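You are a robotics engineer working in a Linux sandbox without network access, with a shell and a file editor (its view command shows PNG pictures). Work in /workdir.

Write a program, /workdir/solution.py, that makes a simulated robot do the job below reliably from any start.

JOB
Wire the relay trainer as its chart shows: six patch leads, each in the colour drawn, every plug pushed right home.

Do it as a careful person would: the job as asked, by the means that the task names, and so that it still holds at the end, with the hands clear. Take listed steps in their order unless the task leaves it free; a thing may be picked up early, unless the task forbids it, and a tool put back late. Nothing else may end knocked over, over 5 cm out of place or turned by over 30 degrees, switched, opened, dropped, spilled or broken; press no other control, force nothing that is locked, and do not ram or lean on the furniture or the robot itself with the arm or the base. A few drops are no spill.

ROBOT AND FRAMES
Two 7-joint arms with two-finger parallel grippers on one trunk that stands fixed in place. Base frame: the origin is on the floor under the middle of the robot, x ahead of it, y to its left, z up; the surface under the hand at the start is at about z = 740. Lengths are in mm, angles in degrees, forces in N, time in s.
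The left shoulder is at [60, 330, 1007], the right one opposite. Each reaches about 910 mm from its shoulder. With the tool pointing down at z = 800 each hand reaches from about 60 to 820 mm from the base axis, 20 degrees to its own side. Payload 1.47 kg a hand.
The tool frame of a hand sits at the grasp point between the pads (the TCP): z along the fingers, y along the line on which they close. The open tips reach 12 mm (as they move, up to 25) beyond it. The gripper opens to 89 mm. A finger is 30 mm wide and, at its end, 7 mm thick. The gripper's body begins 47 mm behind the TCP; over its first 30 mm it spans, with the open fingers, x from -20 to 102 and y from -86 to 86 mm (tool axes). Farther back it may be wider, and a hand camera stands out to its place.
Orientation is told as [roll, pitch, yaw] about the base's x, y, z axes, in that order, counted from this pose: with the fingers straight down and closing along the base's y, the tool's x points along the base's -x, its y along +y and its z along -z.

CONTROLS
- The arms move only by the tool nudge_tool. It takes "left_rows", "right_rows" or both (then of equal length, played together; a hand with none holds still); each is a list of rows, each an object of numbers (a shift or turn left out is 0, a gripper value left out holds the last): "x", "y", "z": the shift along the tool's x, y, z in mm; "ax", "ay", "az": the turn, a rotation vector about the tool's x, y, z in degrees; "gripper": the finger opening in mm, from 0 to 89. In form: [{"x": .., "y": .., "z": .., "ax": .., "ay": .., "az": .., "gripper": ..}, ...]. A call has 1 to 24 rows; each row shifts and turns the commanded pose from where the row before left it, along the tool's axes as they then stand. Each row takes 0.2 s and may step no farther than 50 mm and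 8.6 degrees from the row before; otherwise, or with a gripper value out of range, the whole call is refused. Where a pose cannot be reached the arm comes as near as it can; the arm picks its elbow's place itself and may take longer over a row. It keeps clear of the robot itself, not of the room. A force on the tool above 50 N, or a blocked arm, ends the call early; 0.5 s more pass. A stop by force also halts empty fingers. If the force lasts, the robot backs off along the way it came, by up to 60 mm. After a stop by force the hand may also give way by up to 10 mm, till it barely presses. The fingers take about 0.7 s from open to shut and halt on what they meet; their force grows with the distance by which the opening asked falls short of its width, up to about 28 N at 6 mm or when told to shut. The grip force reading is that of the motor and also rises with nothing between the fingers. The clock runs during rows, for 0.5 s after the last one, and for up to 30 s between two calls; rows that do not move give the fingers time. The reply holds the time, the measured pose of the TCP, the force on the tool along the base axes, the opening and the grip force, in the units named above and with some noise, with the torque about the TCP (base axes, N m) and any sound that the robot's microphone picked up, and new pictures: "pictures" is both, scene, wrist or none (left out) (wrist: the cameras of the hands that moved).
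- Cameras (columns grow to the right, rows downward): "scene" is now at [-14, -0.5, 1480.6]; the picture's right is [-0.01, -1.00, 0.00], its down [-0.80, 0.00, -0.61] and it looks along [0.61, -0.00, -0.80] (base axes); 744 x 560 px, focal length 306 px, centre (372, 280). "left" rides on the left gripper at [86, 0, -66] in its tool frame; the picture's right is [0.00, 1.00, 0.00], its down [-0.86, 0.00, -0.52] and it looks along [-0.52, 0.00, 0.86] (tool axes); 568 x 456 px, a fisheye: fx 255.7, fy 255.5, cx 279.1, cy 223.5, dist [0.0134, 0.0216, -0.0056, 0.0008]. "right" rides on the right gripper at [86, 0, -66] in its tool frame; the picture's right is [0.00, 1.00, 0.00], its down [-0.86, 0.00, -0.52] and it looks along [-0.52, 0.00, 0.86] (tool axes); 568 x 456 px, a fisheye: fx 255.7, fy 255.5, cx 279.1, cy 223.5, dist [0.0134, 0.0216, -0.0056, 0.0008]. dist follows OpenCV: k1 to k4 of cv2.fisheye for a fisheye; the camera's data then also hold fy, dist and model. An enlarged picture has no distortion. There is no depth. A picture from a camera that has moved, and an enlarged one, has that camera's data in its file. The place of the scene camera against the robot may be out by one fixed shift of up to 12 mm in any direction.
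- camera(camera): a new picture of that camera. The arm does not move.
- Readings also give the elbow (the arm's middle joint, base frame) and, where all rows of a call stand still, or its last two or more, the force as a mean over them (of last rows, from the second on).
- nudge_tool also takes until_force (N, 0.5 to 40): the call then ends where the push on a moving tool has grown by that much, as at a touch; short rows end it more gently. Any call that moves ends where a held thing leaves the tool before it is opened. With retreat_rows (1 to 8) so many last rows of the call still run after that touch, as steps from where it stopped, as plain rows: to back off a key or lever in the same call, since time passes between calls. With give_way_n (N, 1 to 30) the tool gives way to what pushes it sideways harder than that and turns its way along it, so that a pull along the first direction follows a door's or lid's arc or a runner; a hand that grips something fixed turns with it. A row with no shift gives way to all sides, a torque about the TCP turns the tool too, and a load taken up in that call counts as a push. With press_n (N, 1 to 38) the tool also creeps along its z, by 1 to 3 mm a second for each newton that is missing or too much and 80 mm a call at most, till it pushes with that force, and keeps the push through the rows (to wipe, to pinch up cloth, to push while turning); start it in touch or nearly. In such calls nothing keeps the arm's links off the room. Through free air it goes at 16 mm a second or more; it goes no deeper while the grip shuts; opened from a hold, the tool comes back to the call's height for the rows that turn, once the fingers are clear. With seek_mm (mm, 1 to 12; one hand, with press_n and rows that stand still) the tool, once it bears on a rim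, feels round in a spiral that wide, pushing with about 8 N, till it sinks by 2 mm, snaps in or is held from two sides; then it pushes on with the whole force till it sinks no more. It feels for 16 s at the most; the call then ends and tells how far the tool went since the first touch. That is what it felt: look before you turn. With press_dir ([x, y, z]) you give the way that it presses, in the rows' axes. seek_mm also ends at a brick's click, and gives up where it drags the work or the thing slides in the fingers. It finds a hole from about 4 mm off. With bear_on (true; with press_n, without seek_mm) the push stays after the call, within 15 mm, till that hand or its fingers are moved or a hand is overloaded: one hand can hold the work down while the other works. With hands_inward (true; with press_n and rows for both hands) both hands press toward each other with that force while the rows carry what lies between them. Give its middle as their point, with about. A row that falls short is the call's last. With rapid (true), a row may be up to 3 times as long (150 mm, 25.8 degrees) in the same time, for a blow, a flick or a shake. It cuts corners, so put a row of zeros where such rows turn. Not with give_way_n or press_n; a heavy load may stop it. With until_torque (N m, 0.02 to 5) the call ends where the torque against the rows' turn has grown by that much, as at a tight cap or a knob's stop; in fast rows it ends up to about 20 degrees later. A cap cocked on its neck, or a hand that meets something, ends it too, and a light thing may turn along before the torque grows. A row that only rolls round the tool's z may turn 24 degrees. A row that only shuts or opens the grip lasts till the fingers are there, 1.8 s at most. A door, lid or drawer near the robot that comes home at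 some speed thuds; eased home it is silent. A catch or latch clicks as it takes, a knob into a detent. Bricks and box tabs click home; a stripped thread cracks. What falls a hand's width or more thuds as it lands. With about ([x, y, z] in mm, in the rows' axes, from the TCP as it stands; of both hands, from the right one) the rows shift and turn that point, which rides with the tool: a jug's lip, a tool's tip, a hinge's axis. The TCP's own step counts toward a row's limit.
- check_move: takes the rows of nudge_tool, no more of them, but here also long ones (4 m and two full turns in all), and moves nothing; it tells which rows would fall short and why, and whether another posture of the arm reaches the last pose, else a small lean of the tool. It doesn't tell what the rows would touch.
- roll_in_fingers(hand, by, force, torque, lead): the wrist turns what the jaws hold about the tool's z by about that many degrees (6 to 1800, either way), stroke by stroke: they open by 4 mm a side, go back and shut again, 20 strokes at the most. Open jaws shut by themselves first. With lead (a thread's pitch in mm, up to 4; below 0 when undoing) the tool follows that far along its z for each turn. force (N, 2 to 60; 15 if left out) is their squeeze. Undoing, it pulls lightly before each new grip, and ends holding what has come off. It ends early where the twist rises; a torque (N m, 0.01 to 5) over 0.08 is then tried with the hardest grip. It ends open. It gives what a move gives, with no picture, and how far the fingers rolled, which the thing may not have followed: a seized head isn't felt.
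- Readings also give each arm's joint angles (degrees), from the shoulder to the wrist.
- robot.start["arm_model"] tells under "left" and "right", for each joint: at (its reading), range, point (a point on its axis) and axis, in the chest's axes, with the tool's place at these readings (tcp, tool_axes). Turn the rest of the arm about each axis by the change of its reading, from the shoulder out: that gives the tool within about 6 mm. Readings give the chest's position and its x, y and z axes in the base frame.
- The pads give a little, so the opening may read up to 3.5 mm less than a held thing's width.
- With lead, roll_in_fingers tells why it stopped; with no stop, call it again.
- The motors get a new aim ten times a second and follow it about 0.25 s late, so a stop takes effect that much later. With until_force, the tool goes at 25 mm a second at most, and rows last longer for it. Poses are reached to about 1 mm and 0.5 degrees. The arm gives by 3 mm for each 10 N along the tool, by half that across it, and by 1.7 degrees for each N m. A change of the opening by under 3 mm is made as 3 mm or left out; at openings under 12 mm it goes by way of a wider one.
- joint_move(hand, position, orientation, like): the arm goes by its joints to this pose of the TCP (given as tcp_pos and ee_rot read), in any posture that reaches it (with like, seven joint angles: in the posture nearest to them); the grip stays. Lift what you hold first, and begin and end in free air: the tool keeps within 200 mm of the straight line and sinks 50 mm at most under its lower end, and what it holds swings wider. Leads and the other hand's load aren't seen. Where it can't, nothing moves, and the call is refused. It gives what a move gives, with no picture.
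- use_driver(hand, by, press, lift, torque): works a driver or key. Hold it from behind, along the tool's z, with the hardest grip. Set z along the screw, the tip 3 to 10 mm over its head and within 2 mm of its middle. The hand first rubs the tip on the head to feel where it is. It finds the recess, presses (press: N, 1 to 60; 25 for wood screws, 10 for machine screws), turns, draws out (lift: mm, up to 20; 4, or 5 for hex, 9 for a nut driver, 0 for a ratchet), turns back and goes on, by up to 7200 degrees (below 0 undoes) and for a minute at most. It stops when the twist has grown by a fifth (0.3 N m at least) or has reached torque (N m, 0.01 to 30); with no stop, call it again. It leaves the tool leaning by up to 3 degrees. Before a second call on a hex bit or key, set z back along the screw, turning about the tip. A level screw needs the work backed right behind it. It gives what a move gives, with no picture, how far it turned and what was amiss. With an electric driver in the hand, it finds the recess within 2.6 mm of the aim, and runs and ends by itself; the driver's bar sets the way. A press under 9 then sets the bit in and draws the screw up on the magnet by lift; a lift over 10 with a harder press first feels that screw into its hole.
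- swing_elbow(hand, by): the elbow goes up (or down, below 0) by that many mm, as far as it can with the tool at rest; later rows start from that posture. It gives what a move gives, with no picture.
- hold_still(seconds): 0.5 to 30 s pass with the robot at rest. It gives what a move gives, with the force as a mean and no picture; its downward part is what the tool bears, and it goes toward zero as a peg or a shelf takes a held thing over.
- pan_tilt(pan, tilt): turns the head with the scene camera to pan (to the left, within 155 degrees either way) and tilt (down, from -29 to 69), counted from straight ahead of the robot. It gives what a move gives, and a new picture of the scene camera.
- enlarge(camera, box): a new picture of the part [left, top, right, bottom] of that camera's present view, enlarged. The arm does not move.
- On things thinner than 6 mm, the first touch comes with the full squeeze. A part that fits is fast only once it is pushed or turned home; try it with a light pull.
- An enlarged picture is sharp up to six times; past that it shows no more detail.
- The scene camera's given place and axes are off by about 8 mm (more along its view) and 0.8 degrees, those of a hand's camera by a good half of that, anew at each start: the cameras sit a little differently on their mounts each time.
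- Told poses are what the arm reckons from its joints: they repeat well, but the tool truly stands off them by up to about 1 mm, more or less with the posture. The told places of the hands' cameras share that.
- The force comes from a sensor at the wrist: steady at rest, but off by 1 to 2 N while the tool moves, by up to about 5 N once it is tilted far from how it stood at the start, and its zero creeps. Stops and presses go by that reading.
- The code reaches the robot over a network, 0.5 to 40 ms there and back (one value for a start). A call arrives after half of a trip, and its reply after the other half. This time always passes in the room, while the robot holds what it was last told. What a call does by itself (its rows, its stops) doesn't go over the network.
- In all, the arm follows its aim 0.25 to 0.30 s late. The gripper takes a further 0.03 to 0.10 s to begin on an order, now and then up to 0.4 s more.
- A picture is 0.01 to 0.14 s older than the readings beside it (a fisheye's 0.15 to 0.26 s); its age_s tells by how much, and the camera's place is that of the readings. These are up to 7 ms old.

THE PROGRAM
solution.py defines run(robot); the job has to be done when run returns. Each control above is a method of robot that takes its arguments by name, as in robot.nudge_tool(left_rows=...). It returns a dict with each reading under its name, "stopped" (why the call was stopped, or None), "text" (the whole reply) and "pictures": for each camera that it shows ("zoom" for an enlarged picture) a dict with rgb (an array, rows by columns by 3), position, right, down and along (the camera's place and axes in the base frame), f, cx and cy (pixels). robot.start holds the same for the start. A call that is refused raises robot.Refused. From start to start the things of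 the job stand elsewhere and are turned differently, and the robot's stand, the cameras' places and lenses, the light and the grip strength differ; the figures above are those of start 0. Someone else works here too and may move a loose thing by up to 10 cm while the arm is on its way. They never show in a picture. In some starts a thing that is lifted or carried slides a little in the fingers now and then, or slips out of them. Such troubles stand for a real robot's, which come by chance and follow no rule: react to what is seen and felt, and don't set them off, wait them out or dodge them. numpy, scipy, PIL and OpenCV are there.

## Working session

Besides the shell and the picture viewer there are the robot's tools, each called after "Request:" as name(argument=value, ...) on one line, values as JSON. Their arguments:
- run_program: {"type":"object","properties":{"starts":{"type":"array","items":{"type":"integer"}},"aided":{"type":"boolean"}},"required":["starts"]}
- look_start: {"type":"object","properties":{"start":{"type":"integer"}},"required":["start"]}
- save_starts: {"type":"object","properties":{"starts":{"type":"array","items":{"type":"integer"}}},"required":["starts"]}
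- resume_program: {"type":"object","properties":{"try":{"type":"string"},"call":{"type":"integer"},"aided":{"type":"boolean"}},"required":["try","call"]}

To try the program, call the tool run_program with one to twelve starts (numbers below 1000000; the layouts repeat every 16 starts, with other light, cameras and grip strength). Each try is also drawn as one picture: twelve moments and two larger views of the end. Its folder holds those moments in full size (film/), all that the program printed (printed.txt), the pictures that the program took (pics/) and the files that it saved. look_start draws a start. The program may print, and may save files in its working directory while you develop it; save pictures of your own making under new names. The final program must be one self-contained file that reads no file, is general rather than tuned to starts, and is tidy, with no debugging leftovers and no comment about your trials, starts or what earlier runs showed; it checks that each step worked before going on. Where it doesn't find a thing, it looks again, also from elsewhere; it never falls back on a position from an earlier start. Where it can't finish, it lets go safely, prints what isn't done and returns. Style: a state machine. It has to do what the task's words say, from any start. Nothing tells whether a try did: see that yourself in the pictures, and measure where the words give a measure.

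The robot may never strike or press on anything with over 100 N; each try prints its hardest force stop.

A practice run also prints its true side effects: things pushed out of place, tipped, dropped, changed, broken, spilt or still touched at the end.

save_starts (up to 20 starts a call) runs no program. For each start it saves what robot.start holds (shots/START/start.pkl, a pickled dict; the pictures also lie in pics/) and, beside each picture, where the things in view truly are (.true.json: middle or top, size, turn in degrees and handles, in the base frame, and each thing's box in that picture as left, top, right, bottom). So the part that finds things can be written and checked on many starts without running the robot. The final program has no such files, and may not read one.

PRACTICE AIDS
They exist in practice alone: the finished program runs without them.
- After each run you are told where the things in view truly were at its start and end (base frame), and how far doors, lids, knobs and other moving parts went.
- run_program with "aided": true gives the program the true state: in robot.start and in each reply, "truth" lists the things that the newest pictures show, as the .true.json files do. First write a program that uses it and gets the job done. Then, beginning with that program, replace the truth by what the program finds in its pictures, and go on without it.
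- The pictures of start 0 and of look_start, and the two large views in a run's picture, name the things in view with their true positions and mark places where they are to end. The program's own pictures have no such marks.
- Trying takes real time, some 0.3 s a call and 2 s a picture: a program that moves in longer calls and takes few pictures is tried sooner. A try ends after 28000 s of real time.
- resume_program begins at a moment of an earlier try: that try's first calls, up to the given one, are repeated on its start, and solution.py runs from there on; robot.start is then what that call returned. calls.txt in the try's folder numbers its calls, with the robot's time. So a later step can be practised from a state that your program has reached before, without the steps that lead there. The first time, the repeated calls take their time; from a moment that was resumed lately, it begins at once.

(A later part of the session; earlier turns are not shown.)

```bash
cd /workdir; cat dev/src/6_plan.py | tail -n +181; cat dev/ed.py dev/log.sh dev/brief.sh; ls runs/026_start7
```

```text
                for along, radius in [(TAIL + 35, 16)] if arcs else [(SHOULDER, BODY_RADIUS), (TAIL + 5, 3.5)]:
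                    top = self.seated(plug.socket).at(along)
                    relief.add(top, top[2], margin + radius)
            else:
                ends = plug.rod.at(np.array([5, TAIL - 5]))
                relief.add(ends, ends[:, 2].max() + BODY_RADIUS, margin + BODY_RADIUS - 2)
        return relief

    def not_leads(self, view):
        """A mask of the picture's coloured things that are no loose leads."""
        things = [self.block(block) for block in TRAINER_BLOCKS[3:]]
        things += [Rod(self.floor_of(name), UP).rings([(0, 11.5)]) for name in ("+1", "+2", "-1", "-2")]
        things += [self.seated(name).rings([(PIN_END, 10), (SHOULDER + 6, 10)]) for name in self.filled()]
        things += [self.chart.out(grid(np.arange(x, x + 41, 20), np.arange(y, y + 51, 25)).reshape(-1, 3))
                   for x in range(-195, 60, 40) for y in range(-200, 200, 50)]
        mask = np.zeros(view.rgb.shape[:2], np.uint8)
        for points in things:
            if view.frame.into(points)[:, 2].min() > 5:
                pixels = np.clip(view.project(points), -5000, 5000).astype(np.int32)
                cv2.fillConvexPoly(mask, cv2.convexHull(pixels), 1)
        return mask

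    def table_grid(self, view, middle, reach):
        """Points 1 mm apart at the height of a lying plug, and where the view shows them freely."""
        points = grid(span(reach[0], 1.0), span(reach[1], 1.0)) + [*middle[:2], self.table + BODY_RADIUS]
        return points, view.shows(points) & (view.sample(points, self.not_leads(view)) == 0)

    def sight_plugs(self, view, colour, middle, reach):
        """The loose plugs of a colour that the view shows round a place, taken to lie flat."""
        rods = []
        for rod in spot_plugs(view, colour, *self.table_grid(view, middle, reach)):
            eye, level = view.frame.origin, self.panel.origin[2] + PANEL_LEVEL + BODY_RADIUS
            on_panel = eye + (rod.middle - eye) * (level - eye[2]) / (rod.middle[2] - eye[2])
            if np.all(np.abs(self.panel.into(on_panel)[:2]) < [110, 180]):
                rod = Rod.around(on_panel, rod.axis)
            rods += make_out_plugs(view, colour, rod)
        return distinct(rods)

    def cord_at(self, view, socket):
        """Whether the view shows a cord close round a socket, where a plug might trap it."""
        ring = np.array([[radius * direction(azimuth) for azimuth in range(0, 360, 4)] for radius in range(14, 18)])
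        return np.sum(lead_tint(view.sample(self.floor_of(socket) + ring + UP)) > 0.3) > 5

    def clearance(self, hand, relief, margin, held=None, anchor=None, leash=np.inf):
        """A test of postures: the arm and what it holds keep off the relief, and the held plug's
        tail stays within `leash` of the anchor."""
        points = np.concatenate([finger_points(40), hand_points(40)]
                                + ([held.at(np.arange(0.0, 60, 10))] if held else []))

        def allowed(joints):
            positions, axes, _, _ = hand.arm.forward(joints)
            good = relief.gap(carried_along(positions, axes, points)).min(1) > margin
            if anchor is not None:
                good &= distance(positions + axes @ held.at(TAIL), anchor) < leash
            return good & (hand.arm.link_gap(joints, relief) > margin)
        return allowed

    def pinches(self, hand, plug, rod, styles):
        """The ways in which this hand can pinch a plug lying there, as (cost, pinch, joints at hover)."""
        tight, wide = (self.relief(margin, without=[plug]) for margin in (1.5, 8))
        options = []
        for style in styles:
            pinch = make_pinch(rod, style, tight)
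            body = pinch.pose.out(hand_points(style.opening))
            if pinch.deep_enough and tight.gap(body).min() > 4:
                snug = min(wide.gap(body).min() - 8, wide.gap(pinch.pose.out(finger_points(style.opening))).min() + 4)
                options.append((style.cost + 2.5 * (snug < 0), pinch))
        if not options:
            return []
        joints, index = hand.arm.postures([pinch.pose for _, pinch in options], hand.joints)
        if not len(index):
            return []
        hovers = [options[i][1].hover for i in index]
        raised, reached = hand.arm.solve(np.array([pose.origin for pose in hovers]),
                                         np.array([pose.axes for pose in hovers]), joints, rounds=10)
        good = reached & (hand.arm.link_gap(joints, wide) > 10) & (np.abs(raised - joints).max(1) < 45)
        costs = hand.arm.strain(joints) + trip(hand.joints, raised)
        return sorted(((options[i][0] + cost, options[i][1], hover)
                       for i, cost, hover in zip(index[good], costs[good], raised[good])),
                      key=lambda option: option[0])

    def approaches(self, hand, plug, held, socket, trailing=None):
        """The ways in which this hand can put the held plug into the socket, as (cost, heading, joints).
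        The back row is cheaper, so that it is filled while the front row is free. The hand had better
        not lie over a cord that is `trailing` from there to a place."""
        tight, wide = (self.relief(margin, arcs=margin > 5, without=[plug]) for margin in (2, 6))
        points = np.concatenate([hand_points(24), finger_points(24) + [3, 0, 0]])
        options = []
        for heading in self.panel.yaw + np.arange(-60, 61, 5):
            pose = plumb_pose(held, heading, self.seated(socket).tip + 2 * UP)
            if tight.gap(pose.out(points)).min() > 0:
                cost = (abs(heading - self.panel.yaw) / 30 + min(100 * np.mean(wide.gap(pose.out(points)) < 0), 3)
                        - SOCKETS[socket][0] / 15)
                if trailing is not None:
                    cost += under_the_hand(heading, trailing - pose.origin)
                options.append((cost, heading, pose))
        if not options:
            return []
        joints, index = hand.arm.postures([pose for *_, pose in options], hand.joints)
        if not len(index):
            return []
        good = hand.arm.link_gap(joints, wide) > 5
        costs = hand.arm.strain(joints) + trip(hand.joints, joints)
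        return sorted(((options[i][0] + cost, options[i][1], posture)
                       for i, cost, posture in zip(index[good], costs[good], joints[good])),
                      key=lambda option: option[0])

    def lookouts(self, point, aside):
        """Poses from which the hand camera, `aside` of a point, has it in the free half of its picture."""
        poses = []
        for height, side in itertools.product((250, 310), range(0, 360, 45)):
            axes = tool_axes(side, 17 - np.degrees(np.arctan(aside @ direction(side) / height)))
            poses.append(Frame(np.r_[(point + aside)[:2], self.table + height] - axes @ HAND_CAMERA, axes))
        return poses

    def room_round(self, point):
        """How far a point is from the trainer's walls."""
        return np.linalg.norm(np.maximum(np.abs(self.panel.into(point)[:2]) - [110, 180], 0))

    def landings(self, hand, plug, socket, heading, last):
        """Places in front of the trainer for the mate of a plug that goes into the socket, as (cost, rod).
        Taking the mate on to the `last` socket twists the cord, and a cord that is twisted by more than
        half a turn does not stand as an arch but coils down on other sockets."""
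        floor, others = self.floor_of(socket), self.other_leads(plug)
        onwards = azimuth_of(SOCKETS[last] - SOCKETS[socket]) % 360
        options = []
        for reach, bearing in lattice(range(200, 301, 20), range(100, 261, 10)):
            way = direction(self.panel.yaw + bearing)
            rod = Rod(np.r_[(floor + reach * way)[:2], self.table + BODY_RADIUS], way)
            room = distance(others, rod.middle).min(initial=self.room_round(rod.middle))
            beyond = [(120 - room) / 15, (NEAREST_PLACE - rod.middle[0]) / 8, (abs(rod.tip[1]) - 380) / 40,
                      (distance(rod.tip[:2], hand.arm.pivots[0, :2]) - 540) / 25, (abs(bearing - 180) - 50) / 30,
                      (abs(2 * onwards - bearing - 180) - 150) / 10]
            options.append((np.maximum(beyond, 0).sum() + abs(reach - 260) / 100 + under_the_hand(heading, way), rod))
        return options

    def hoist_way(self, start, goal):
        """Where a lead that is lifted at `start` should hang on its way round the trainer to the goal.
        For each point of the way there are choices, the best first."""
        x, y, _ = self.panel.into(start)
        if x < -170:
            way = [[[min(x, -200), y, 0]]]
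        else:
            y = np.sign(y) * np.clip(abs(y), 290, 380)
            way = [[[along, y, 0] for along in np.arange(min(x, 100), -200, -60)], [[-190, np.sign(y) * 270, 0]]]
        return [self.panel.out(choices) for choices in way] + [[goal]]

    def hanging_poses(self, places, camera_sides):
        """Poses of the tool at which the held lead hangs free over one of the places."""
        return [Frame(np.r_[(place - HANG_AHEAD * direction(side))[:2], self.table + HANG_HEIGHT], tool_axes(side, 15))
                for place in places for side in camera_sides]

    def resting_places(self, plug, socket, now):
        """Open places for a plug, the best first. Its cord, coming from the socket, would turn
        it with the pin pointing away."""
        goal, crowded = self.floor_of(socket), self.relief(25, arcs=True, without=[plug])
        options = []
        for x, y, azimuth in lattice(range(-280, 81, 30), range(-360, 361, 30), range(0, 360, 30)):
            rod = Rod.around(self.panel.out([x, y, TABLE_LEVEL + BODY_RADIUS]), direction(azimuth))
            if (rod.middle[0] > NEAREST_PLACE and distance(rod.at(TAIL), goal) < SLACK_SPAN
                    and crowded.gap(rod.at(np.arange(-5.0, 90, 10))).min() > 0):
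                options.append((distance(rod.middle, now.middle) / 200 + (1 - rod.axis @ now.axis) / 2
                                + 1 - rod.axis @ unit((rod.middle - goal) * [1, 1, 0])
                                + max(0, 150 - self.room_round(rod.middle)) / 40
                                + max(0, rod.middle[0] - 680) / 25, rod))
        return [rod for _, rod in sorted(options, key=lambda option: option[0])]
def sub(p, old, new, count=1):
    p='/workdir/dev/'+p; s=open(p).read()
    assert s.count(old)>=1, (p, old)
    open(p,'w').write(s.replace(old,new,count))
def between(p, a, b, new):
    p='/workdir/dev/'+p; s=open(p).read(); i=s.index(a); j=s.index(b,i) if b else len(s)
    open(p,'w').write(s[:i]+new+s[j:])
H,V,P,C,A,N,L,J=['src/'+n+'.py' for n in '0_head 1_view 2_plugs 3_chart 4_arm 5_hand 6_plan 7_job'.split()]
#!/bin/bash
# log.sh RUN [from] [to]
sed -e 's/stopped in row \([0-9]*\)[^:]*: the force on the tool changed.*/T\1/' -e "s/{'until_force': \([0-9]*\)}/uf\1/; s/{'press_n': \([0-9]*\)}/pn\1/; s/, / /g; s/  */ /g; s/nudge/n/; s/joint /j /" $(ls /workdir/runs/$1/log.txt 2>/dev/null || ls /workdir/runs/$1/printed.txt) | cut -c1-${W:-150} | sed -n "${2:-1},${3:-9999}p"
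#!/bin/bash
# brief.sh RUN... : trouble only, with line numbers
for r in "$@"; do echo "=== $r"; /workdir/dev/log.sh $r | grep -nE '^> (pinch_cord|lay_aside|lost|search|put_off|return)|!!|home .* False|Stuck|Not done|END|Error|File|limit|blocked|heard|hang False' | grep -v "heard: snap'\]" | cut -c1-${W:-120}; done
calls.txt
film
film.png
log.txt
p003_find_trainer.pkl
p006_calibrate.pkl
p009_calibrate.pkl
p012_calibrate.pkl
p015_calibrate.pkl
p018_calibrate.pkl
p021_calibrate.pkl
p026_calibrate.pkl
p029_calibrate.pkl
p032_calibrate.pkl
p035_calibrate.pkl
p038_calibrate.pkl
p041_calibrate.pkl
p044_read_chart.pkl
p045_read_chart.pkl
p046_read_chart.pkl
p047_find_leads.pkl
p048_find_leads.pkl
p049_find_leads.pkl
p052_reach_plug.pkl
p055_pinch_plug.pkl
p067_aim.pkl
p069_aim.pkl
p089_find_plug.pkl
p092_reach_plug.pkl
p095_pinch_plug.pkl
p104_aim.pkl
p106_aim.pkl
p127_reach_plug.pkl
p130_pinch_plug.pkl
p144_aim.pkl
p146_aim.pkl
p167_find_plug.pkl
p171_reach_plug.pkl
p174_pinch_plug.pkl
p183_aim.pkl
p185_aim.pkl
pics
printed.txt
solution.py
x_0_left.png
x_0_zoom.png
x_1_left.png
x_1_zoom.png
x_2_left.png
x_2_zoom.png
x_r0a_left.png
x_r0a_zoom.png
x_r0b_left.png
x_r0b_zoom.png
```

```bash
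cd /workdir; python3 - <<'E'
import cv2, numpy as np
R='runs/026_start7/'
rows=[]
for tags in (['0','1','2'],['r0a','r0b']):
    for cam in ('zoom','left'):
        ims=[cv2.resize(cv2.imread(f'{R}x_{t}_{cam}.png'),(500,400)) for t in tags]
        while len(ims)<3: ims.append(np.zeros_like(ims[0]))
        rows.append(np.hstack(ims))
cv2.imwrite('v/m.png',np.vstack(rows[:2]))
cv2.imwrite('v/m2.png',np.vstack(rows[2:]))
E
dev/log.sh 026_start7 | tail -40
```

```text
 measure_held_plug mid[-1.9 -0. 21.2] az-180 el20 share 0.79
 held [-29.7 -0.1 31.2] [-0.94 -0.003 0.34] now mid[492.1 53.5 851.5] az-176 el-90 target [513.5 99.1 785.3]
> start_plug 
 #186 n l t320 [480.8 91.7 831.7] F[0.8 0.6 0.4] w13.0 d-7.8 
 #187 n l t322 [480.5 92.0 825.2] F[1.0 0.3 0.7] w13.0 d-1.4 uf3 T6
 #188 n l t323 [493.6 95.4 829.5] F[0.7 0.3 0.2] w13.0 d-3.8 
 #189 n l t325 [494.0 95.1 820.5] F[0.9 -0.3 -0.2] w13.0 d5.2 uf3 T6
 #190 n l t327 [493.6 95.0 815.2] F[1.3 -0.1 6.6] w13.0 d10.5 pn9 
> X seat
 #191 n l t329 [493.6 94.9 814.9] F[0.7 -0.2 0.4] w23.8 
 #192 n l t330 [503.2 98.2 845.3] F[-0.7 1.4 -3.9] w23.8 
 #193 n l t331 [503.8 97.2 849.7] F[-0.2 0.8 -3.5] w23.8 
 #194 n l t332 [504.5 96.8 850.5] F[0.2 -0.8 0.4] w5.8 
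 #195 n l t334 [504.6 96.4 849.7] F[0.1 -0.8 10.6] w5.8 pn12 
 #196 n l t336 [504.0 96.6 843.9] F[-0.2 0.0 18.1] w6.1 pn22 
 #197 n l t338 [504.3 97.4 836.5] F[-0.4 1.1 26.1] w6.1 pn30 ['heard: snap'] 
 #198 n l t339 [503.5 97.1 835.3] F[-2.0 0.8 37.8] w6.1 pn38 
 #199 n l t341 [503.6 97.0 835.3] F[0.9 0.4 16.4] w6.1 pn16 
 #200 n l t343 [503.5 97.0 835.3] F[3.0 -0.2 2.7] w6.1 pn2 
 #201 j r t345 [428.3 -383.9 931.9] F[-0.6 0.6 -0.1] w24.1 [-5 -35 -11 168 -84 10 26] 0 
 #202 j r t348 [476.3 -167.8 863.4] F[-0.7 1.3 -0.1] w24.1 [-12 46 -1 117 -102 -75 18] 1 
observer True
 #204 n l t350 [503.2 97.0 834.4] F[0.6 0.1 0.8] w24.1 
 #206 n l t353 [494.4 95.4 845.7] F[0.7 0.7 -0.9] w24.1 uf6 T3
OUT False
 #208 n l t356 [502.5 96.7 844.6] F[-0.4 0.5 -1.2] w24.1 uf8 
 #209 n l t357 [502.6 96.8 844.6] F[-0.1 0.7 -1.0] w24.1 
 #211 n l t364 [419.7 78.5 908.3] F[0.8 0.2 0.5] w24.1 uf6 
RETRY 24 0 0 True
Traceback (most recent call last):
 File "solution.py" line 2165 in run
 try: R.job.run()
 ~~~~~~~~~^^
 File "solution.py" line 1449 in run
 state = state()
 File "solution.py" line 2232 in _seat
 raise SystemError('end')
SystemError: end

END calls 212 sim 365.1 real 520
```

View /workdir/v/m.png

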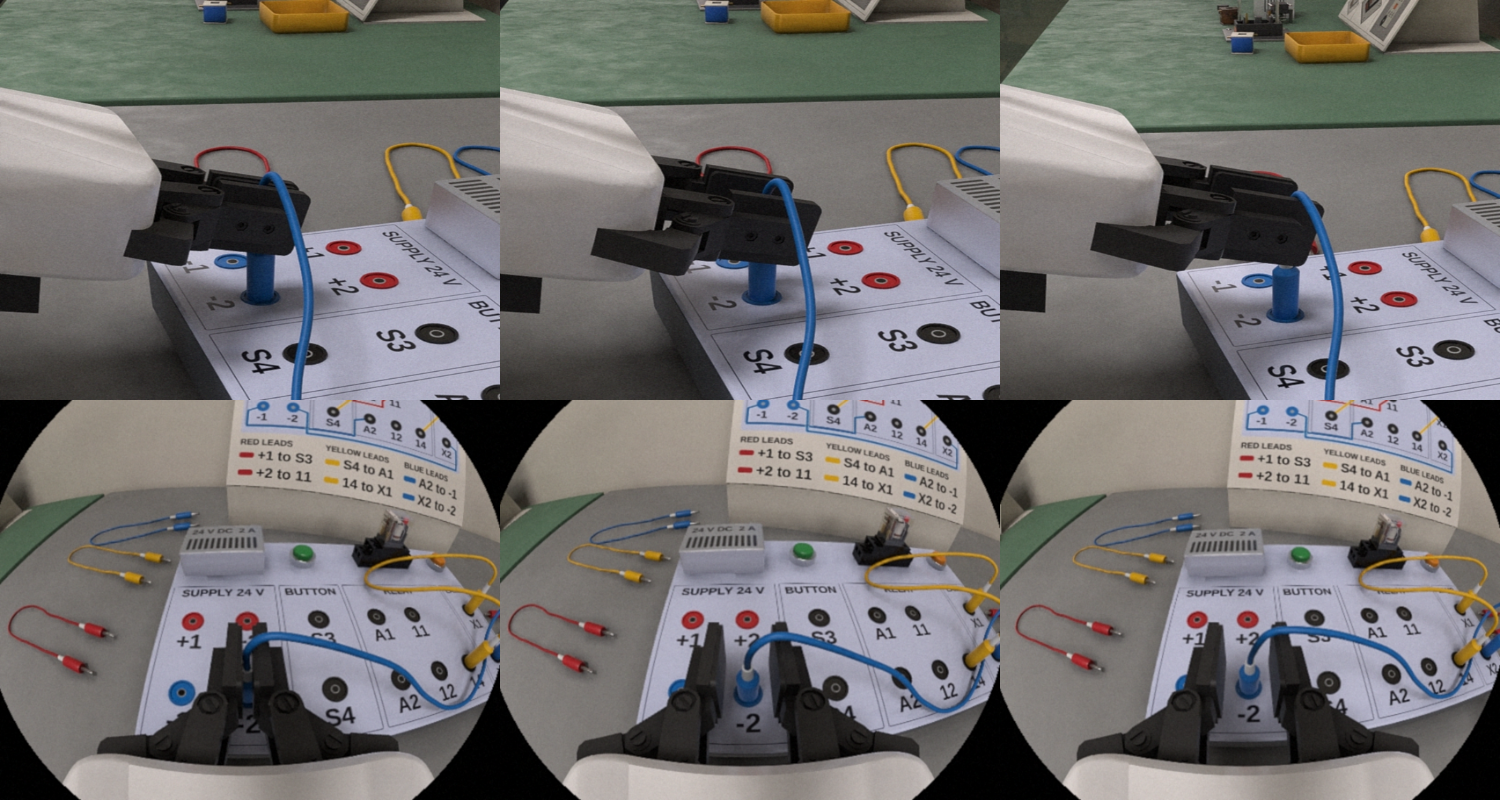

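```bash
cd /workdir; W=140 dev/log.sh 026_start3 60 300 | grep -v '^ #.* n . t.* pn' | head -220
```

```text
> seat_plug 
 #77 n r t131 [586.0 -151.2 816.2] F[0.0 0.2 0.1] w23.6 
 #78 n r t132 [599.7 -147.6 837.0] F[0.1 0.2 -0.3] w23.6 
 #79 n r t133 [600.5 -147.8 845.9] F[0.0 0.2 -0.3] w23.9 
 #80 n r t134 [600.4 -147.8 845.9] F[0.1 0.5 0.1] w6.1 
 #87 n r t146 [597.3 -147.3 833.3] F[-0.1 0.3 0.0] w23.9 
 #88 n r t149 [513.9 -173.8 906.2] F[0.0 0.3 -0.2] w23.9 
 home X1 True bias [ 1.5 -0.1 0. ]
> choose 
> reach_plug ('blue' '-2' 'mid[ 466.9 -256.8 746. ] az129 el0')
 #89 j r t153 [493.7 -219.7 879.1] F[0.0 0.1 -0.4] w23.9 [-8 -8 21 156 -14 2 49] 1 
 #90 j r t154 [473.9 -265.4 851.5] F[-0.2 0.0 -0.3] w23.9 [0 9 2 126 18 59 41] 1 
 Style(lean=20 roll=0 skew=0 flip=False) depth 6.5 over 0
> pinch_plug ('blue' '-2' 'mid[ 466.5 -256.1 746. ] az130 el-0')
 #93 n r t158 [472.9 -264.4 787.2] F[0.0 -0.2 -0.2] w20.7 
 measure_lying_plug mid[ 466.5 -256.4 746. ] az129 el-0 share 0.98
 #96 n r t162 [474.3 -264.5 785.7] F[-0.1 0.2 -0.1] w20.7 
 #97 n r t164 [473.8 -264.6 768.9] F[-0.5 0.0 0.3] w20.7 uf3 T7
 #98 n r t165 [473.7 -265.5 769.3] F[-0.2 -0.1 -0.4] w12.7 
 #99 n r t167 [473.1 -265.0 838.8] F[-0.3 0.0 -0.6] w12.7 
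> hoist 
 #100 n r t172 [434.0 -281.4 1185.5] F[0.0 0.2 -0.8] w12.7 
 hang True [ 434. -281.4 1185.5] X2 [ 4. -28. 4. 112. -1. 81. 10.]
 #101 n r t176 [382.8 -265.1 1183.8] F[0.3 0.1 -0.9] w12.7 
 hang True [ 382.8 -265.1 1183.8] X2 [ 5. -37. 6. 118. 0. 84. 12.]
 #102 n r t181 [377.6 28.7 1184.6] F[0.1 0.0 -0.5] w12.7 
 hang True [ 377.6 28.7 1184.6] X2 [ 20. -10. 26. 95. 2. 79. 9.]
 #103 n r t184 [405.4 -13.0 1074.3] F[-0.1 0.0 -0.4] w12.7 
 landing mid[432.5 34.2 746. ] az123 el0
> carry 
 #104 j r t186 [447.8 -58.4 966.3] F[-0.1 0.1 -0.4] w12.7 [33 -16 9 150 57 4 -31] 1 
 #105 joint_move REFUSED it found no way there; nothing moved [ 491.5 -103.4 860.4] [ 45.2 34.8 5.4 147.1 47.2 -73.4 -0.8]
 #106 n r t189 [491.4 -102.6 860.7] F[0.1 0.0 -0.9] w12.7 
> aim 
 measure_held_plug mid[-5.5 0.7 26.7] az-180 el19 share 0.90
 held [-33.4 0.6 36.2] [-0.947 -0.001 0.322] now mid[ 515. -102.4 846.5] az178 el-89 target [ 547.5 -146.9 785. ]
> start_plug 
 #111 n r t196 [509.6 -148.8 835.8] F[-0.2 0.2 -0.1] w12.7 d-7.0 
 #112 n r t198 [509.1 -148.1 826.2] F[0.0 0.3 0.4] w12.7 d2.0 uf3 T8
 #113 n r t199 [525.1 -147.8 830.2] F[-0.2 0.3 -0.2] w12.7 d-3.5 
 #114 n r t200 [524.9 -147.9 825.8] F[0.1 0.4 -0.4] w12.7 d1.1 uf3 T5
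> seat_plug 
 #117 n r t206 [524.3 -148.0 813.5] F[0.1 0.3 0.0] w23.6 
 #118 n r t207 [537.8 -148.9 838.7] F[-0.2 0.2 -0.3] w23.6 
 #119 n r t208 [538.6 -147.8 846.4] F[0.1 0.3 -0.3] w23.6 
 #120 n r t209 [538.6 -147.7 846.3] F[0.1 0.4 -0.3] w5.5 
 #127 n r t222 [535.9 -148.0 835.3] F[0.0 0.2 -0.1] w23.9 
 #128 n r t224 [448.5 -152.6 906.0] F[-0.1 0.2 -0.3] w23.9 
 home X2 True bias [ 2. -0.6 0. ]
> choose 
> find_plug ('blue' '-2' 'mid[432.5 34.2 746. ] az123 el0')
 #129 j r t227 [363.9 -3.0 897.0] F[0.0 0.0 -0.3] w23.9 [46 -10 2 148 -2 20 4] 1 
> reach_plug ('blue' '-2' 'mid[472. 58.1 746. ] az164 el0')
 #132 j r t232 [380.9 -598.9 999.8] F[-0.1 -0.1 -0.5] w23.9 [-39 -11 -1 123 0 68 -40] 0 
 #133 j l t234 [473.2 57.2 847.8] F[0.1 -0.1 -0.4] w88.7 [34 14 -1 121 0 45 37] 1 
 Style(lean=0 roll=0 skew=20 flip=False) depth 6.5 over 0
> pinch_plug ('blue' '-2' 'mid[472. 58.1 746. ] az164 el0')
 #136 n l t238 [473.7 57.0 784.2] F[0.1 -0.2 -0.4] w30.8 
 measure_lying_plug mid[463.9 55.2 755.2] az151 el-30 share 0.45
 #139 n l t242 [472.9 57.7 848.4] F[-0.2 -0.4 -0.6] w30.8 
 !! setback 0 a blue plug cannot be picked up
> find_plug ('blue' '-2' 'mid[472. 58.1 746. ] az164 el0')
 #140 j l t244 [404.6 13.3 899.3] F[-0.1 -0.1 -0.4] w30.8 [44 -3 2 136 -24 35 64] 1 
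> reach_plug ('blue' '-2' 'mid[466.5 59.6 746. ] az162 el-0')
 #143 j l t246 [468.3 59.6 847.8] F[-0.1 0.1 -0.6] w30.8 [35 13 -1 122 1 45 35] 0 
 Style(lean=0 roll=0 skew=20 flip=False) depth 6.5 over 0
> pinch_plug ('blue' '-2' 'mid[466.5 59.6 746. ] az162 el-0')
 #146 n l t250 [467.7 59.0 783.7] F[-0.2 -0.3 -0.4] w30.8 
 measure_lying_plug mid[464.5 55.5 755.3] az153 el-30 share 0.46
 #149 n l t254 [467.4 59.2 848.6] F[0.0 -0.4 -0.4] w30.8 
 !! setback 1 a blue plug cannot be picked up
> find_plug ('blue' '-2' 'mid[466.5 59.6 746. ] az162 el-0')
 #150 j l t255 [446.6 58.1 918.6] F[-0.1 -0.1 -0.2] w30.8 [36 2 0 124 -2 51 37] 0 
> reach_plug ('blue' '-2' 'mid[462.7 57.4 746. ] az148 el-0')
 #153 j l t260 [455.7 62.0 852.0] F[-0.1 -0.1 -0.1] w30.8 [34 2 0 146 -6 8 8] 7 
 Style(lean=-24 roll=0 skew=0 flip=False) depth 6.5 over 0
> pinch_plug ('blue' '-2' 'mid[463.9 59. 746. ] az158 el-0')
 #156 n l t264 [455.2 63.8 787.7] F[-0.1 0.1 -0.1] w22.0 
 measure_lying_plug mid[466.3 56.9 757.4] az156 el-40 share 0.84
 #159 n l t269 [437.3 68.7 782.5] F[-0.3 0.7 0.5] w22.0 
 #160 n l t271 [448.4 65.7 765.6] F[-0.4 0.8 0.7] w22.0 uf3 
 #161 n l t272 [448.4 65.8 765.6] F[-0.5 0.8 0.8] w12.7 
 #162 n l t274 [448.7 66.5 836.3] F[-0.2 0.9 0.5] w12.7 
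> lay_aside ('blue' '-2' 'mid[466.3 56.9 757.4] az156 el-40')
 #163 j l t276 [431.8 57.4 850.6] F[-0.3 0.1 0.0] w12.7 [76 4 -29 156 32 -16 3] 2 
 #164 joint_move REFUSED it found no way there; nothing moved [413.4 48.9 864.6] [ 51. -4.5 -16.3 155. -19.8 -0.5 38.5]
 #165 n l t278 [412.7 48.8 863.6] F[-0.4 0.1 -0.1] w12.7 
 #166 j l t279 [378.2 31.5 843.3] F[-0.2 -0.1 -0.2] w12.7 [37 -3 3 153 -31 8 41] 2 
 #167 n l t281 [378.3 30.9 782.2] F[-0.5 0.2 -0.4] w12.7 
 #168 n l t283 [378.5 31.6 769.9] F[-0.2 0.0 -0.2] w12.7 uf3 T7
 #169 n l t284 [378.9 31.5 771.2] F[0.9 0.6 2.4] w25.6 
 #170 n l t285 [377.5 31.2 839.8] F[0.1 0.0 -0.1] w25.6 
 !! setback 2 a blue plug cannot be taken well
> find_plug ('blue' '-2' 'mid[385.8 26.8 746. ] az150 el0')
 #171 j l t287 [304.0 94.4 893.4] F[0.1 0.1 -0.3] w25.6 [46 -30 6 163 -28 35 73] 1 
> reach_plug ('blue' '-2' 'mid[389.8 23.3 746. ] az147 el-0')
 #174 j l t292 [399.0 16.7 852.4] F[0.1 -0.1 -0.8] w25.6 [40 21 1 107 3 72 7] 1 
 Style(lean=20 roll=0 skew=0 flip=False) depth 6.5 over 0
> pinch_plug ('blue' '-2' 'mid[383.1 27.8 746. ] az152 el-0')
 #177 n l t296 [392.3 22.9 786.8] F[0.1 -0.3 -0.6] w21.7 
 measure_lying_plug mid[386.6 24.7 750.1] az151 el-18 share 1.04
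 #180 n l t300 [384.9 25.4 791.1] F[-0.1 -0.2 -0.8] w21.7 
 #181 n l t302 [389.0 23.7 777.9] F[0.1 -0.6 0.0] w21.7 uf3 T7
 #182 n l t303 [384.1 25.6 857.6] F[0.0 -0.7 -0.6] w21.7 
 !! setback 3 a blue plug cannot be picked up
> find_plug ('blue' '-2' 'mid[386.6 24.7 750.1] az151 el-18')
 #183 j l t304 [274.7 12.0 897.9] F[0.0 -0.1 -0.2] w21.7 [54 -23 3 159 -8 24 18] 1 
> reach_plug ('blue' '-2' 'mid[390.4 25.6 746. ] az158 el0')
 #186 j l t309 [400.9 21.5 852.6] F[0.0 -0.4 -0.8] w21.7 [39 21 0 108 6 71 14] 1 
 Style(lean=20 roll=0 skew=0 flip=False) depth 6.5 over 0
> pinch_plug ('blue' '-2' 'mid[382.8 27.1 746. ] az152 el-0')
 #189 n l t313 [392.5 21.8 786.3] F[0.0 0.0 -0.5] w21.7 
 measure_lying_plug mid[386.9 25. 750. ] az151 el-18 share 1.04
 #192 n l t317 [385.8 25.6 790.5] F[-0.3 -0.3 -0.5] w21.7 
 #193 n l t319 [389.3 24.2 777.6] F[0.1 -0.3 0.0] w21.7 uf3 T7
 #194 n l t320 [384.4 25.7 857.5] F[0.0 -0.5 -0.7] w21.7 
 !! setback 4 a blue plug cannot be picked up
> find_plug ('blue' '-2' 'mid[386.9 25. 750. ] az151 el-18')
 #195 j l t321 [395.9 18.4 931.1] F[-0.1 -0.5 -0.5] w21.7 [40 4 2 118 0 64 -2] 2 
> reach_plug ('blue' '-2' 'mid[386.5 26.4 746. ] az154 el-0')
 #198 j l t324 [397.0 21.8 852.5] F[0.0 -0.1 -0.7] w21.7 [39 20 1 108 5 71 12] 0 
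 Style(lean=20 roll=0 skew=0 flip=False) depth 6.5 over 0
> pinch_plug ('blue' '-2' 'mid[383. 27.2 746. ] az149 el-0')
 #201 n l t328 [392.2 21.8 786.2] F[0.0 -0.1 -0.6] w21.7 
 measure_lying_plug mid[386.6 25.2 750. ] az151 el-18 share 1.03
 #204 n l t332 [384.1 25.9 790.6] F[-0.2 0.3 -0.8] w21.7 
 #205 n l t334 [389.5 24.1 777.3] F[0.0 0.0 -0.1] w21.7 uf3 T7
 #206 n l t336 [383.8 26.1 857.7] F[-0.3 -0.2 -0.9] w21.7 
 !! setback 5 a blue plug cannot be picked up
> find_plug ('blue' '-2' 'mid[386.6 25.2 750. ] az151 el-18')
 #207 j l t337 [363.8 107.4 917.6] F[0.1 -0.1 -0.7] w21.7 [37 -17 1 144 -3 50 39] 0 
> reach_plug ('blue' '-2' 'mid[387.8 22.8 746. ] az143 el-0')
 Style(lean=20 roll=0 skew=0 flip=False) depth 6.5 over 0
> pinch_cord ('blue' '-2' 'mid[387.8 22.8 746. ] az143 el-0')
 #210 j l t340 [373.7 -37.7 915.9] F[-0.3 0.0 -0.6] w21.7 [44 2 5 124 -1 48 5] 5 
 #213 j l t342 [441.3 2.6 924.2] F[-0.1 0.1 -0.7] w21.7 [39 9 2 113 0 58 -4] 1 
 #216 j l t344 [422.7 21.8 922.1] F[0.0 0.0 -0.5] w21.7 [41 3 0 121 -1 55 41] 0 
 #219 j l t347 [342.1 59.1 948.3] F[-0.7 0.4 -0.1] w21.7 [44 -32 0 163 2 18 -3] 0 
 !! setback 6 a blue plug cannot be got at
 #222 j l t352 [430.3 1.6 869.7] F[0.0 0.1 -0.3] w21.7 [69 4 -26 136 -14 24 35] 10 
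 #223 n l t354 [431.1 1.9 804.3] F[-0.1 0.1 -0.5] w21.7 
 #224 n l t355 [430.7 1.7 803.2] F[-0.1 0.1 -0.3] w21.7 
 #225 n l t357 [436.4 -0.9 784.4] F[-0.1 0.0 -0.4] w21.7 uf3 
 #226 n l t358 [436.4 -0.8 784.4] F[-0.2 0.0 -0.4] w3.2 
 #227 n l t360 [436.5 -0.6 854.4] F[-0.2 0.1 -0.7] w3.2 
 Style(lean=0 roll=0 skew=0 flip=False) depth 6.5 over 53
> lay_aside ('blue' '-2' 'mid[387.8 22.8 746. ] az143 el-0')
 #228 n l t370 [422.6 -216.7 839.0] F[-0.1 0.0 -0.9] w3.2 uf6 
 #229 n l t372 [422.7 -215.6 778.4] F[-0.2 -0.1 -0.8] w3.2 
 #230 n l t374 [422.3 -216.0 764.1] F[-0.2 0.1 0.3] w3.2 uf3 T8
 #231 n l t375 [422.2 -216.1 764.3] F[-0.5 -0.3 0.1] w26.0 
 #232 n l t376 [422.1 -215.6 834.0] F[-0.3 -0.2 -0.8] w26.0 
 !! setback 7 a blue plug cannot be taken well
Stuck: a blue plug cannot be taken well.
> put_off 
> choose 
> find_plug ('yellow' '14' 'mid[381.7 -25.8 746. ] az153 el0')
 #233 j l t378 [313.6 8.5 897.3] F[-0.3 -0.2 -0.2] w26.0 [51 -17 1 155 -6 21 12] 0 
 !! setback 0 a yellow plug is not to be found
> search_plug 
 #236 j l t385 [380.0 601.3 1000.0] F[-0.2 -0.1 -0.7] w26.0 [-39 -11 -1 123 0 68 -40] 0 
> find_plug ('yellow' '14' 'mid[ 381.2 -226.2 746. ] az-145 el0')
 #240 j r t390 [345.2 -250.7 910.9] F[0.0 -0.1 -0.4] w23.9 [16 -39 1 162 -2 48 18] 0 
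> reach_plug ('yellow' '14' 'mid[ 381. -225.6 746. ] az-145 el-0')
 Style(lean=0 roll=0 skew=0 flip=False) depth 6.5 over 53
> pinch_cord ('yellow' '14' 'mid[ 381. -225.6 746. ] az-145 el-0')
 #243 j r t395 [352.1 -263.6 897.6] F[0.0 0.0 -0.1] w23.9 [2 -30 -2 158 24 54 -104] 1 
 #246 j r t398 [403.1 -301.3 887.6] F[-0.2 0.1 -0.1] w23.9 [-13 -11 0 146 38 60 -127] 0 
 #249 j r t401 [438.8 -294.7 899.7] F[0.0 0.1 -0.5] w23.9 [1 -20 0 153 22 36 -61] 0 
 #252 j r t404 [396.8 -174.9 921.7] F[0.2 -0.1 -0.3] w23.9 [24 -16 1 142 0 54 -21] 0 
 !! setback 1 a yellow plug cannot be got at
 #255 j r t409 [432.1 -191.5 854.5] F[-0.1 0.1 -0.2] w23.9 [29 -10 -10 152 4 25 -20] 0 
 #256 n r t411 [432.4 -192.2 790.3] F[0.0 0.1 -0.3] w20.7 
 #257 n r t412 [432.3 -192.1 788.0] F[-0.1 0.1 -0.2] w20.7 
 #258 n r t414 [437.5 -188.9 768.1] F[0.1 0.1 -0.1] w20.7 uf3 
 #259 n r t415 [437.5 -188.8 768.2] F[-0.1 0.1 -0.2] w2.9 
 #260 n r t417 [437.4 -189.0 838.4] F[-0.1 0.2 -0.6] w2.9 
 Style(lean=0 roll=0 skew=0 flip=False) depth 6.5 over 68
> lay_aside ('yellow' '14' 'mid[ 381. -225.6 746. ] az-145 el-0')
 #261 n r t422 [431.0 -240.7 839.0] F[0.1 0.2 -0.5] w2.9 uf6 
 #262 n r t424 [432.5 -241.4 779.3] F[0.0 -0.1 -0.3] w2.9 
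 #263 n r t426 [432.0 -241.2 765.0] F[0.1 -0.2 -0.2] w2.9 uf3 T7
 #264 n r t428 [432.2 -241.2 765.3] F[-0.3 -0.7 2.8] w25.6 
 #265 n r t429 [430.7 -241.6 834.3] F[0.1 -0.3 -0.3] w25.6 
 !! setback 2 a yellow plug cannot be taken well
> find_plug ('yellow' '14' 'mid[ 371.7 -275.5 746. ] az-150 el0')
 #266 j r t431 [299.2 -329.4 903.9] F[0.1 -0.1 -0.3] w25.6 [-11 -44 -1 164 15 63 -108] 0 
> reach_plug ('yellow' '14' 'mid[ 378. -281. 746.] az-141 el0')
 #269 j r t436 [385.9 -274.1 851.6] F[0.2 -0.3 -0.5] w25.6 [11 -2 4 138 -9 62 -19] 2 
 Style(lean=20 roll=0 skew=0 flip=False) depth 6.5 over 0
> pinch_plug ('yellow' '14' 'mid[ 377.3 -281.7 746. ] az-142 el-0')
 #272 n r t440 [387.4 -275.2 788.5] F[0.1 -0.2 -0.3] w21.7 
 measure_lying_plug mid[ 377.9 -282.2 746. ] az-142 el-0 share 0.84
 #275 n r t443 [386.2 -275.2 785.3] F[0.0 -0.1 -0.1] w21.7 
 #276 n r t445 [385.9 -275.1 779.3] F[0.1 0.0 -0.1] w21.7 uf3 T4
 #277 n r t446 [386.9 -275.8 852.6] F[0.0 -0.2 -0.6] w21.7 
 !! setback 3 a yellow plug cannot be picked up
> find_plug ('yellow' '14' 'mid[ 377.9 -282.2 746. ] az-142 el-0')
 #278 j r t448 [323.4 -312.1 920.1] F[0.1 0.1 -0.3] w21.7 [2 -42 3 160 0 60 49] 0 
> reach_plug ('yellow' '14' 'mid[ 379.1 -279.4 746. ] az-140 el0')
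 #281 j r t452 [387.8 -272.2 852.3] F[0.0 -0.3 -0.2] w21.7 [13 -2 2 138 -9 63 -19] 0 
 Style(lean=20 roll=0 skew=0 flip=False) depth 6.5 over 0
> pinch_plug ('yellow' '14' 'mid[ 378.6 -280.5 746. ] az-142 el-0')
 #284 n r t455 [387.1 -273.8 787.4] F[0.0 0.0 -0.2] w21.7 
 measure_lying_plug mid[ 378.6 -281.3 745.9] az-141 el-1 share 1.00
 #287 n r t459 [387.2 -274.8 784.2] F[0.0 0.2 -0.1] w21.7 
 #288 n r t460 [386.8 -274.7 778.4] F[0.1 -0.2 -0.4] w21.7 uf3 T4
 #289 n r t462 [386.9 -275.0 852.4] F[0.0 -0.1 -0.5] w21.7 
 !! setback 4 a yellow plug cannot be picked up
> find_plug ('yellow' '14' 'mid[ 378.6 -281.3 745.9] az-141 el-1')
 #290 j r t463 [387.9 -259.8 930.7] F[0.0 -0.2 -0.5] w21.7 [10 -20 2 143 2 62 11] 2 
> reach_plug ('yellow' '14' 'mid[ 378.6 -279.7 746. ] az-140 el-0')
 #293 j r t467 [387.3 -272.2 852.0] F[0.1 -0.3 -0.2] w21.7 [13 -2 2 138 -9 62 -20] 1 
 Style(lean=20 roll=0 skew=0 flip=False) depth 6.5 over 0
> pinch_plug ('yellow' '14' 'mid[ 378.6 -280.2 746. ] az-141 el-0')
 #296 n r t470 [387.2 -273.5 787.2] F[-0.1 -0.3 -0.4] w21.7 
 measure_lying_plug mid[ 378.7 -281. 746. ] az-141 el-0 share 0.95
 #299 n r t473 [387.1 -274.3 785.4] F[0.1 -0.2 -0.6] w21.7 
 #300 n r t475 [387.3 -274.3 778.0] F[0.0 -0.1 -0.3] w21.7 uf3 T5
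 #301 n r t476 [386.7 -274.8 852.6] F[0.1 0.0 -0.5] w21.7 
```

```bash
cd /workdir; W=140 dev/log.sh 026_start3 1 60 | grep -v '^ #' ; ls runs/026_start3/*.pkl | sed 's/.*\///' | tr '\n' ' '; cat dev/crop.py; python3 dev/crop.py 3 480 026_start3:179:386,25,748:60 026_start3:173:386,25,748:150 026_start3:274:378,-281,746:60 026_start3:271:378,-281,746:150 026_start3:286:378,-281,746:60 026_start3:138:464,55,755:60
```

```text
> find_trainer 
> calibrate 
 err [[-2.45 -2.43 -2.68 0.28 -0.09 0.02] [-3.45 -3.88 3.01 0.25 0.27 -0.37]] [608.9 7. 785.8] 2.873746062385564
> read_chart 
 [('red' '+1' 'S3') ('red' '+2' '11') ('yellow' 'A1' 'S4') ('yellow' 'X1' '14') ('blue' '-1' 'A2') ('blue' '-2' 'X2')] [-0.9 2. -8. 0.8 0.6 
 cpu 4
> find_leads 
 rmid[410.2 123.7 746. ] az-95 el0; rmid[458.1 119.3 746. ] az-95 el0; rmid[ 624. -260. 746.] az106 el0; rmid[ 670.1 -247.5 746. ] az103 el0
> choose 
> reach_plug ('yellow' 'X1' 'mid[ 777.3 -231.5 746. ] az78 el-0')
 Style(lean=26 roll=0 skew=0 flip=False) depth 6.5 over 0
> pinch_plug ('yellow' 'X1' 'mid[ 776.9 -230. 746. ] az79 el-0')
 measure_lying_plug mid[ 776.7 -230.8 746. ] az78 el0 share 0.99
> hoist 
 hang True [ 614.6 -252.9 1183.8] X1 [ 10. 10. 3. 73. -10. 85. 39.]
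 hang True [ 381.4 -278.8 1184.2] X1 [ 13. -37. -3. 118. -1. 85. -2.]
 hang True [ 324.5 -52.1 1184.7] X1 [ 29. -28. 11. 111. 9. 82. -14.]
 landing mid[381.7 -25.8 746. ] az153 el0
> carry 
> aim 
 measure_held_plug mid[-4.6 0.9 28.3] az180 el24 share 0.86
 held [-31.5 0.9 40.3] [-0.914 0.0 0.407] now mid[ 563.7 -109.9 846.8] az-163 el-88 target [ 607.8 -144.2 785. ]
> start_plug 
p003_find_trainer.pkl p006_calibrate.pkl p009_calibrate.pkl p012_calibrate.pkl p015_calibrate.pkl p018_calibrate.pkl p021_calibrate.pkl p026_calibrate.pkl p029_calibrate.pkl p032_calibrate.pkl p035_calibrate.pkl p038_calibrate.pkl p041_calibrate.pkl p044_read_chart.pkl p045_read_chart.pkl p046_read_chart.pkl p047_find_leads.pkl p048_find_leads.pkl p049_find_leads.pkl p052_reach_plug.pkl p055_pinch_plug.pkl p068_aim.pkl p070_aim.pkl p092_reach_plug.pkl p095_pinch_plug.pkl p108_aim.pkl p110_aim.pkl p131_find_plug.pkl p135_reach_plug.pkl p138_pinch_plug.pkl p142_find_plug.pkl p145_reach_plug.pkl p148_pinch_plug.pkl p152_find_plug.pkl p155_reach_plug.pkl p158_pinch_plug.pkl p173_find_plug.pkl p176_reach_plug.pkl p179_pinch_plug.pkl p185_find_plug.pkl p188_reach_plug.pkl p191_pinch_plug.pkl p197_find_plug.pkl p200_reach_plug.pkl p203_pinch_plug.pkl p209_find_plug.pkl p212_pinch_cord.pkl p215_pinch_cord.pkl p218_pinch_cord.pkl p221_pinch_cord.pkl p235_find_plug.pkl p237_search_plug.pkl p238_search_plug.pkl p239_search_plug.pkl p242_find_plug.pkl p245_pinch_cord.pkl p248_pinch_cord.pkl p251_pinch_cord.pkl p254_pinch_cord.pkl p268_find_plug.pkl p271_reach_plug.pkl p274_pinch_plug.pkl p280_find_plug.pkl p283_reach_plug.pkl p286_pinch_plug.pkl p292_find_plug.pkl p295_reach_plug.pkl p298_pinch_plug.pkl p304_find_plug.pkl p307_pinch_cord.pkl p310_pinch_cord.pkl p313_pinch_cord.pkl p316_pinch_cord.pkl p330_find_plug.pkl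 p333_reach_plug.pkl p336_pinch_plug.pkl p342_find_plug.pkl p345_reach_plug.pkl p348_pinch_plug.pkl p354_find_plug.pkl p357_reach_plug.pkl p360_pinch_plug.pkl p366_find_plug.pkl p369_pinch_cord.pkl p372_pinch_cord.pkl p375_pinch_cord.pkl p378_pinch_cord.pkl p392_find_plug.pkl p397_reach_plug.pkl p402_reach_plug.pkl p405_pinch_plug.pkl p411_find_plug.pkl p414_reach_plug.pkl p417_find_plug.pkl p422_reach_plug.pkl p425_pinch_plug.pkl p429_reach_plug.pkl p432_pinch_plug.pkl p436_reach_plug.pkl p439_pinch_plug.pkl p453_find_plug.pkl p458_reach_plug.pkl p461_pinch_plug.pkl p469_find_plug.pkl p474_reach_plug.pkl p477_pinch_plug.pkl p487_aim.pkl p489_aim.pkl from dbg import *
# crop.py cols size RUN:n:socket|x,y,z:half ...
cols=int(sys.argv[1]); size=int(sys.argv[2]); ims=[]
for a in sys.argv[3:]:
    r,n,w,half=a.split(':'); s=snap(r,int(n)); v=s.view
    p=s.bench.floor_of(w)+20*UP if w in SOCKETS else (s.P.rod.middle if w=='P' else np.array(list(map(float,w.split(',')))))
    c=v.project(p); k=size/2/(float(half)*v.pixels_per_mm(p))
    im=cv2.warpAffine(v.rgb,np.c_[k*np.eye(2),size/2-k*c],(size,size),flags=cv2.INTER_CUBIC)[...,::-1].copy()
    cv2.putText(im,a,(3,14),0,.45,(0,255,0),1); ims.append(im)
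sheet(ims,cols)
```

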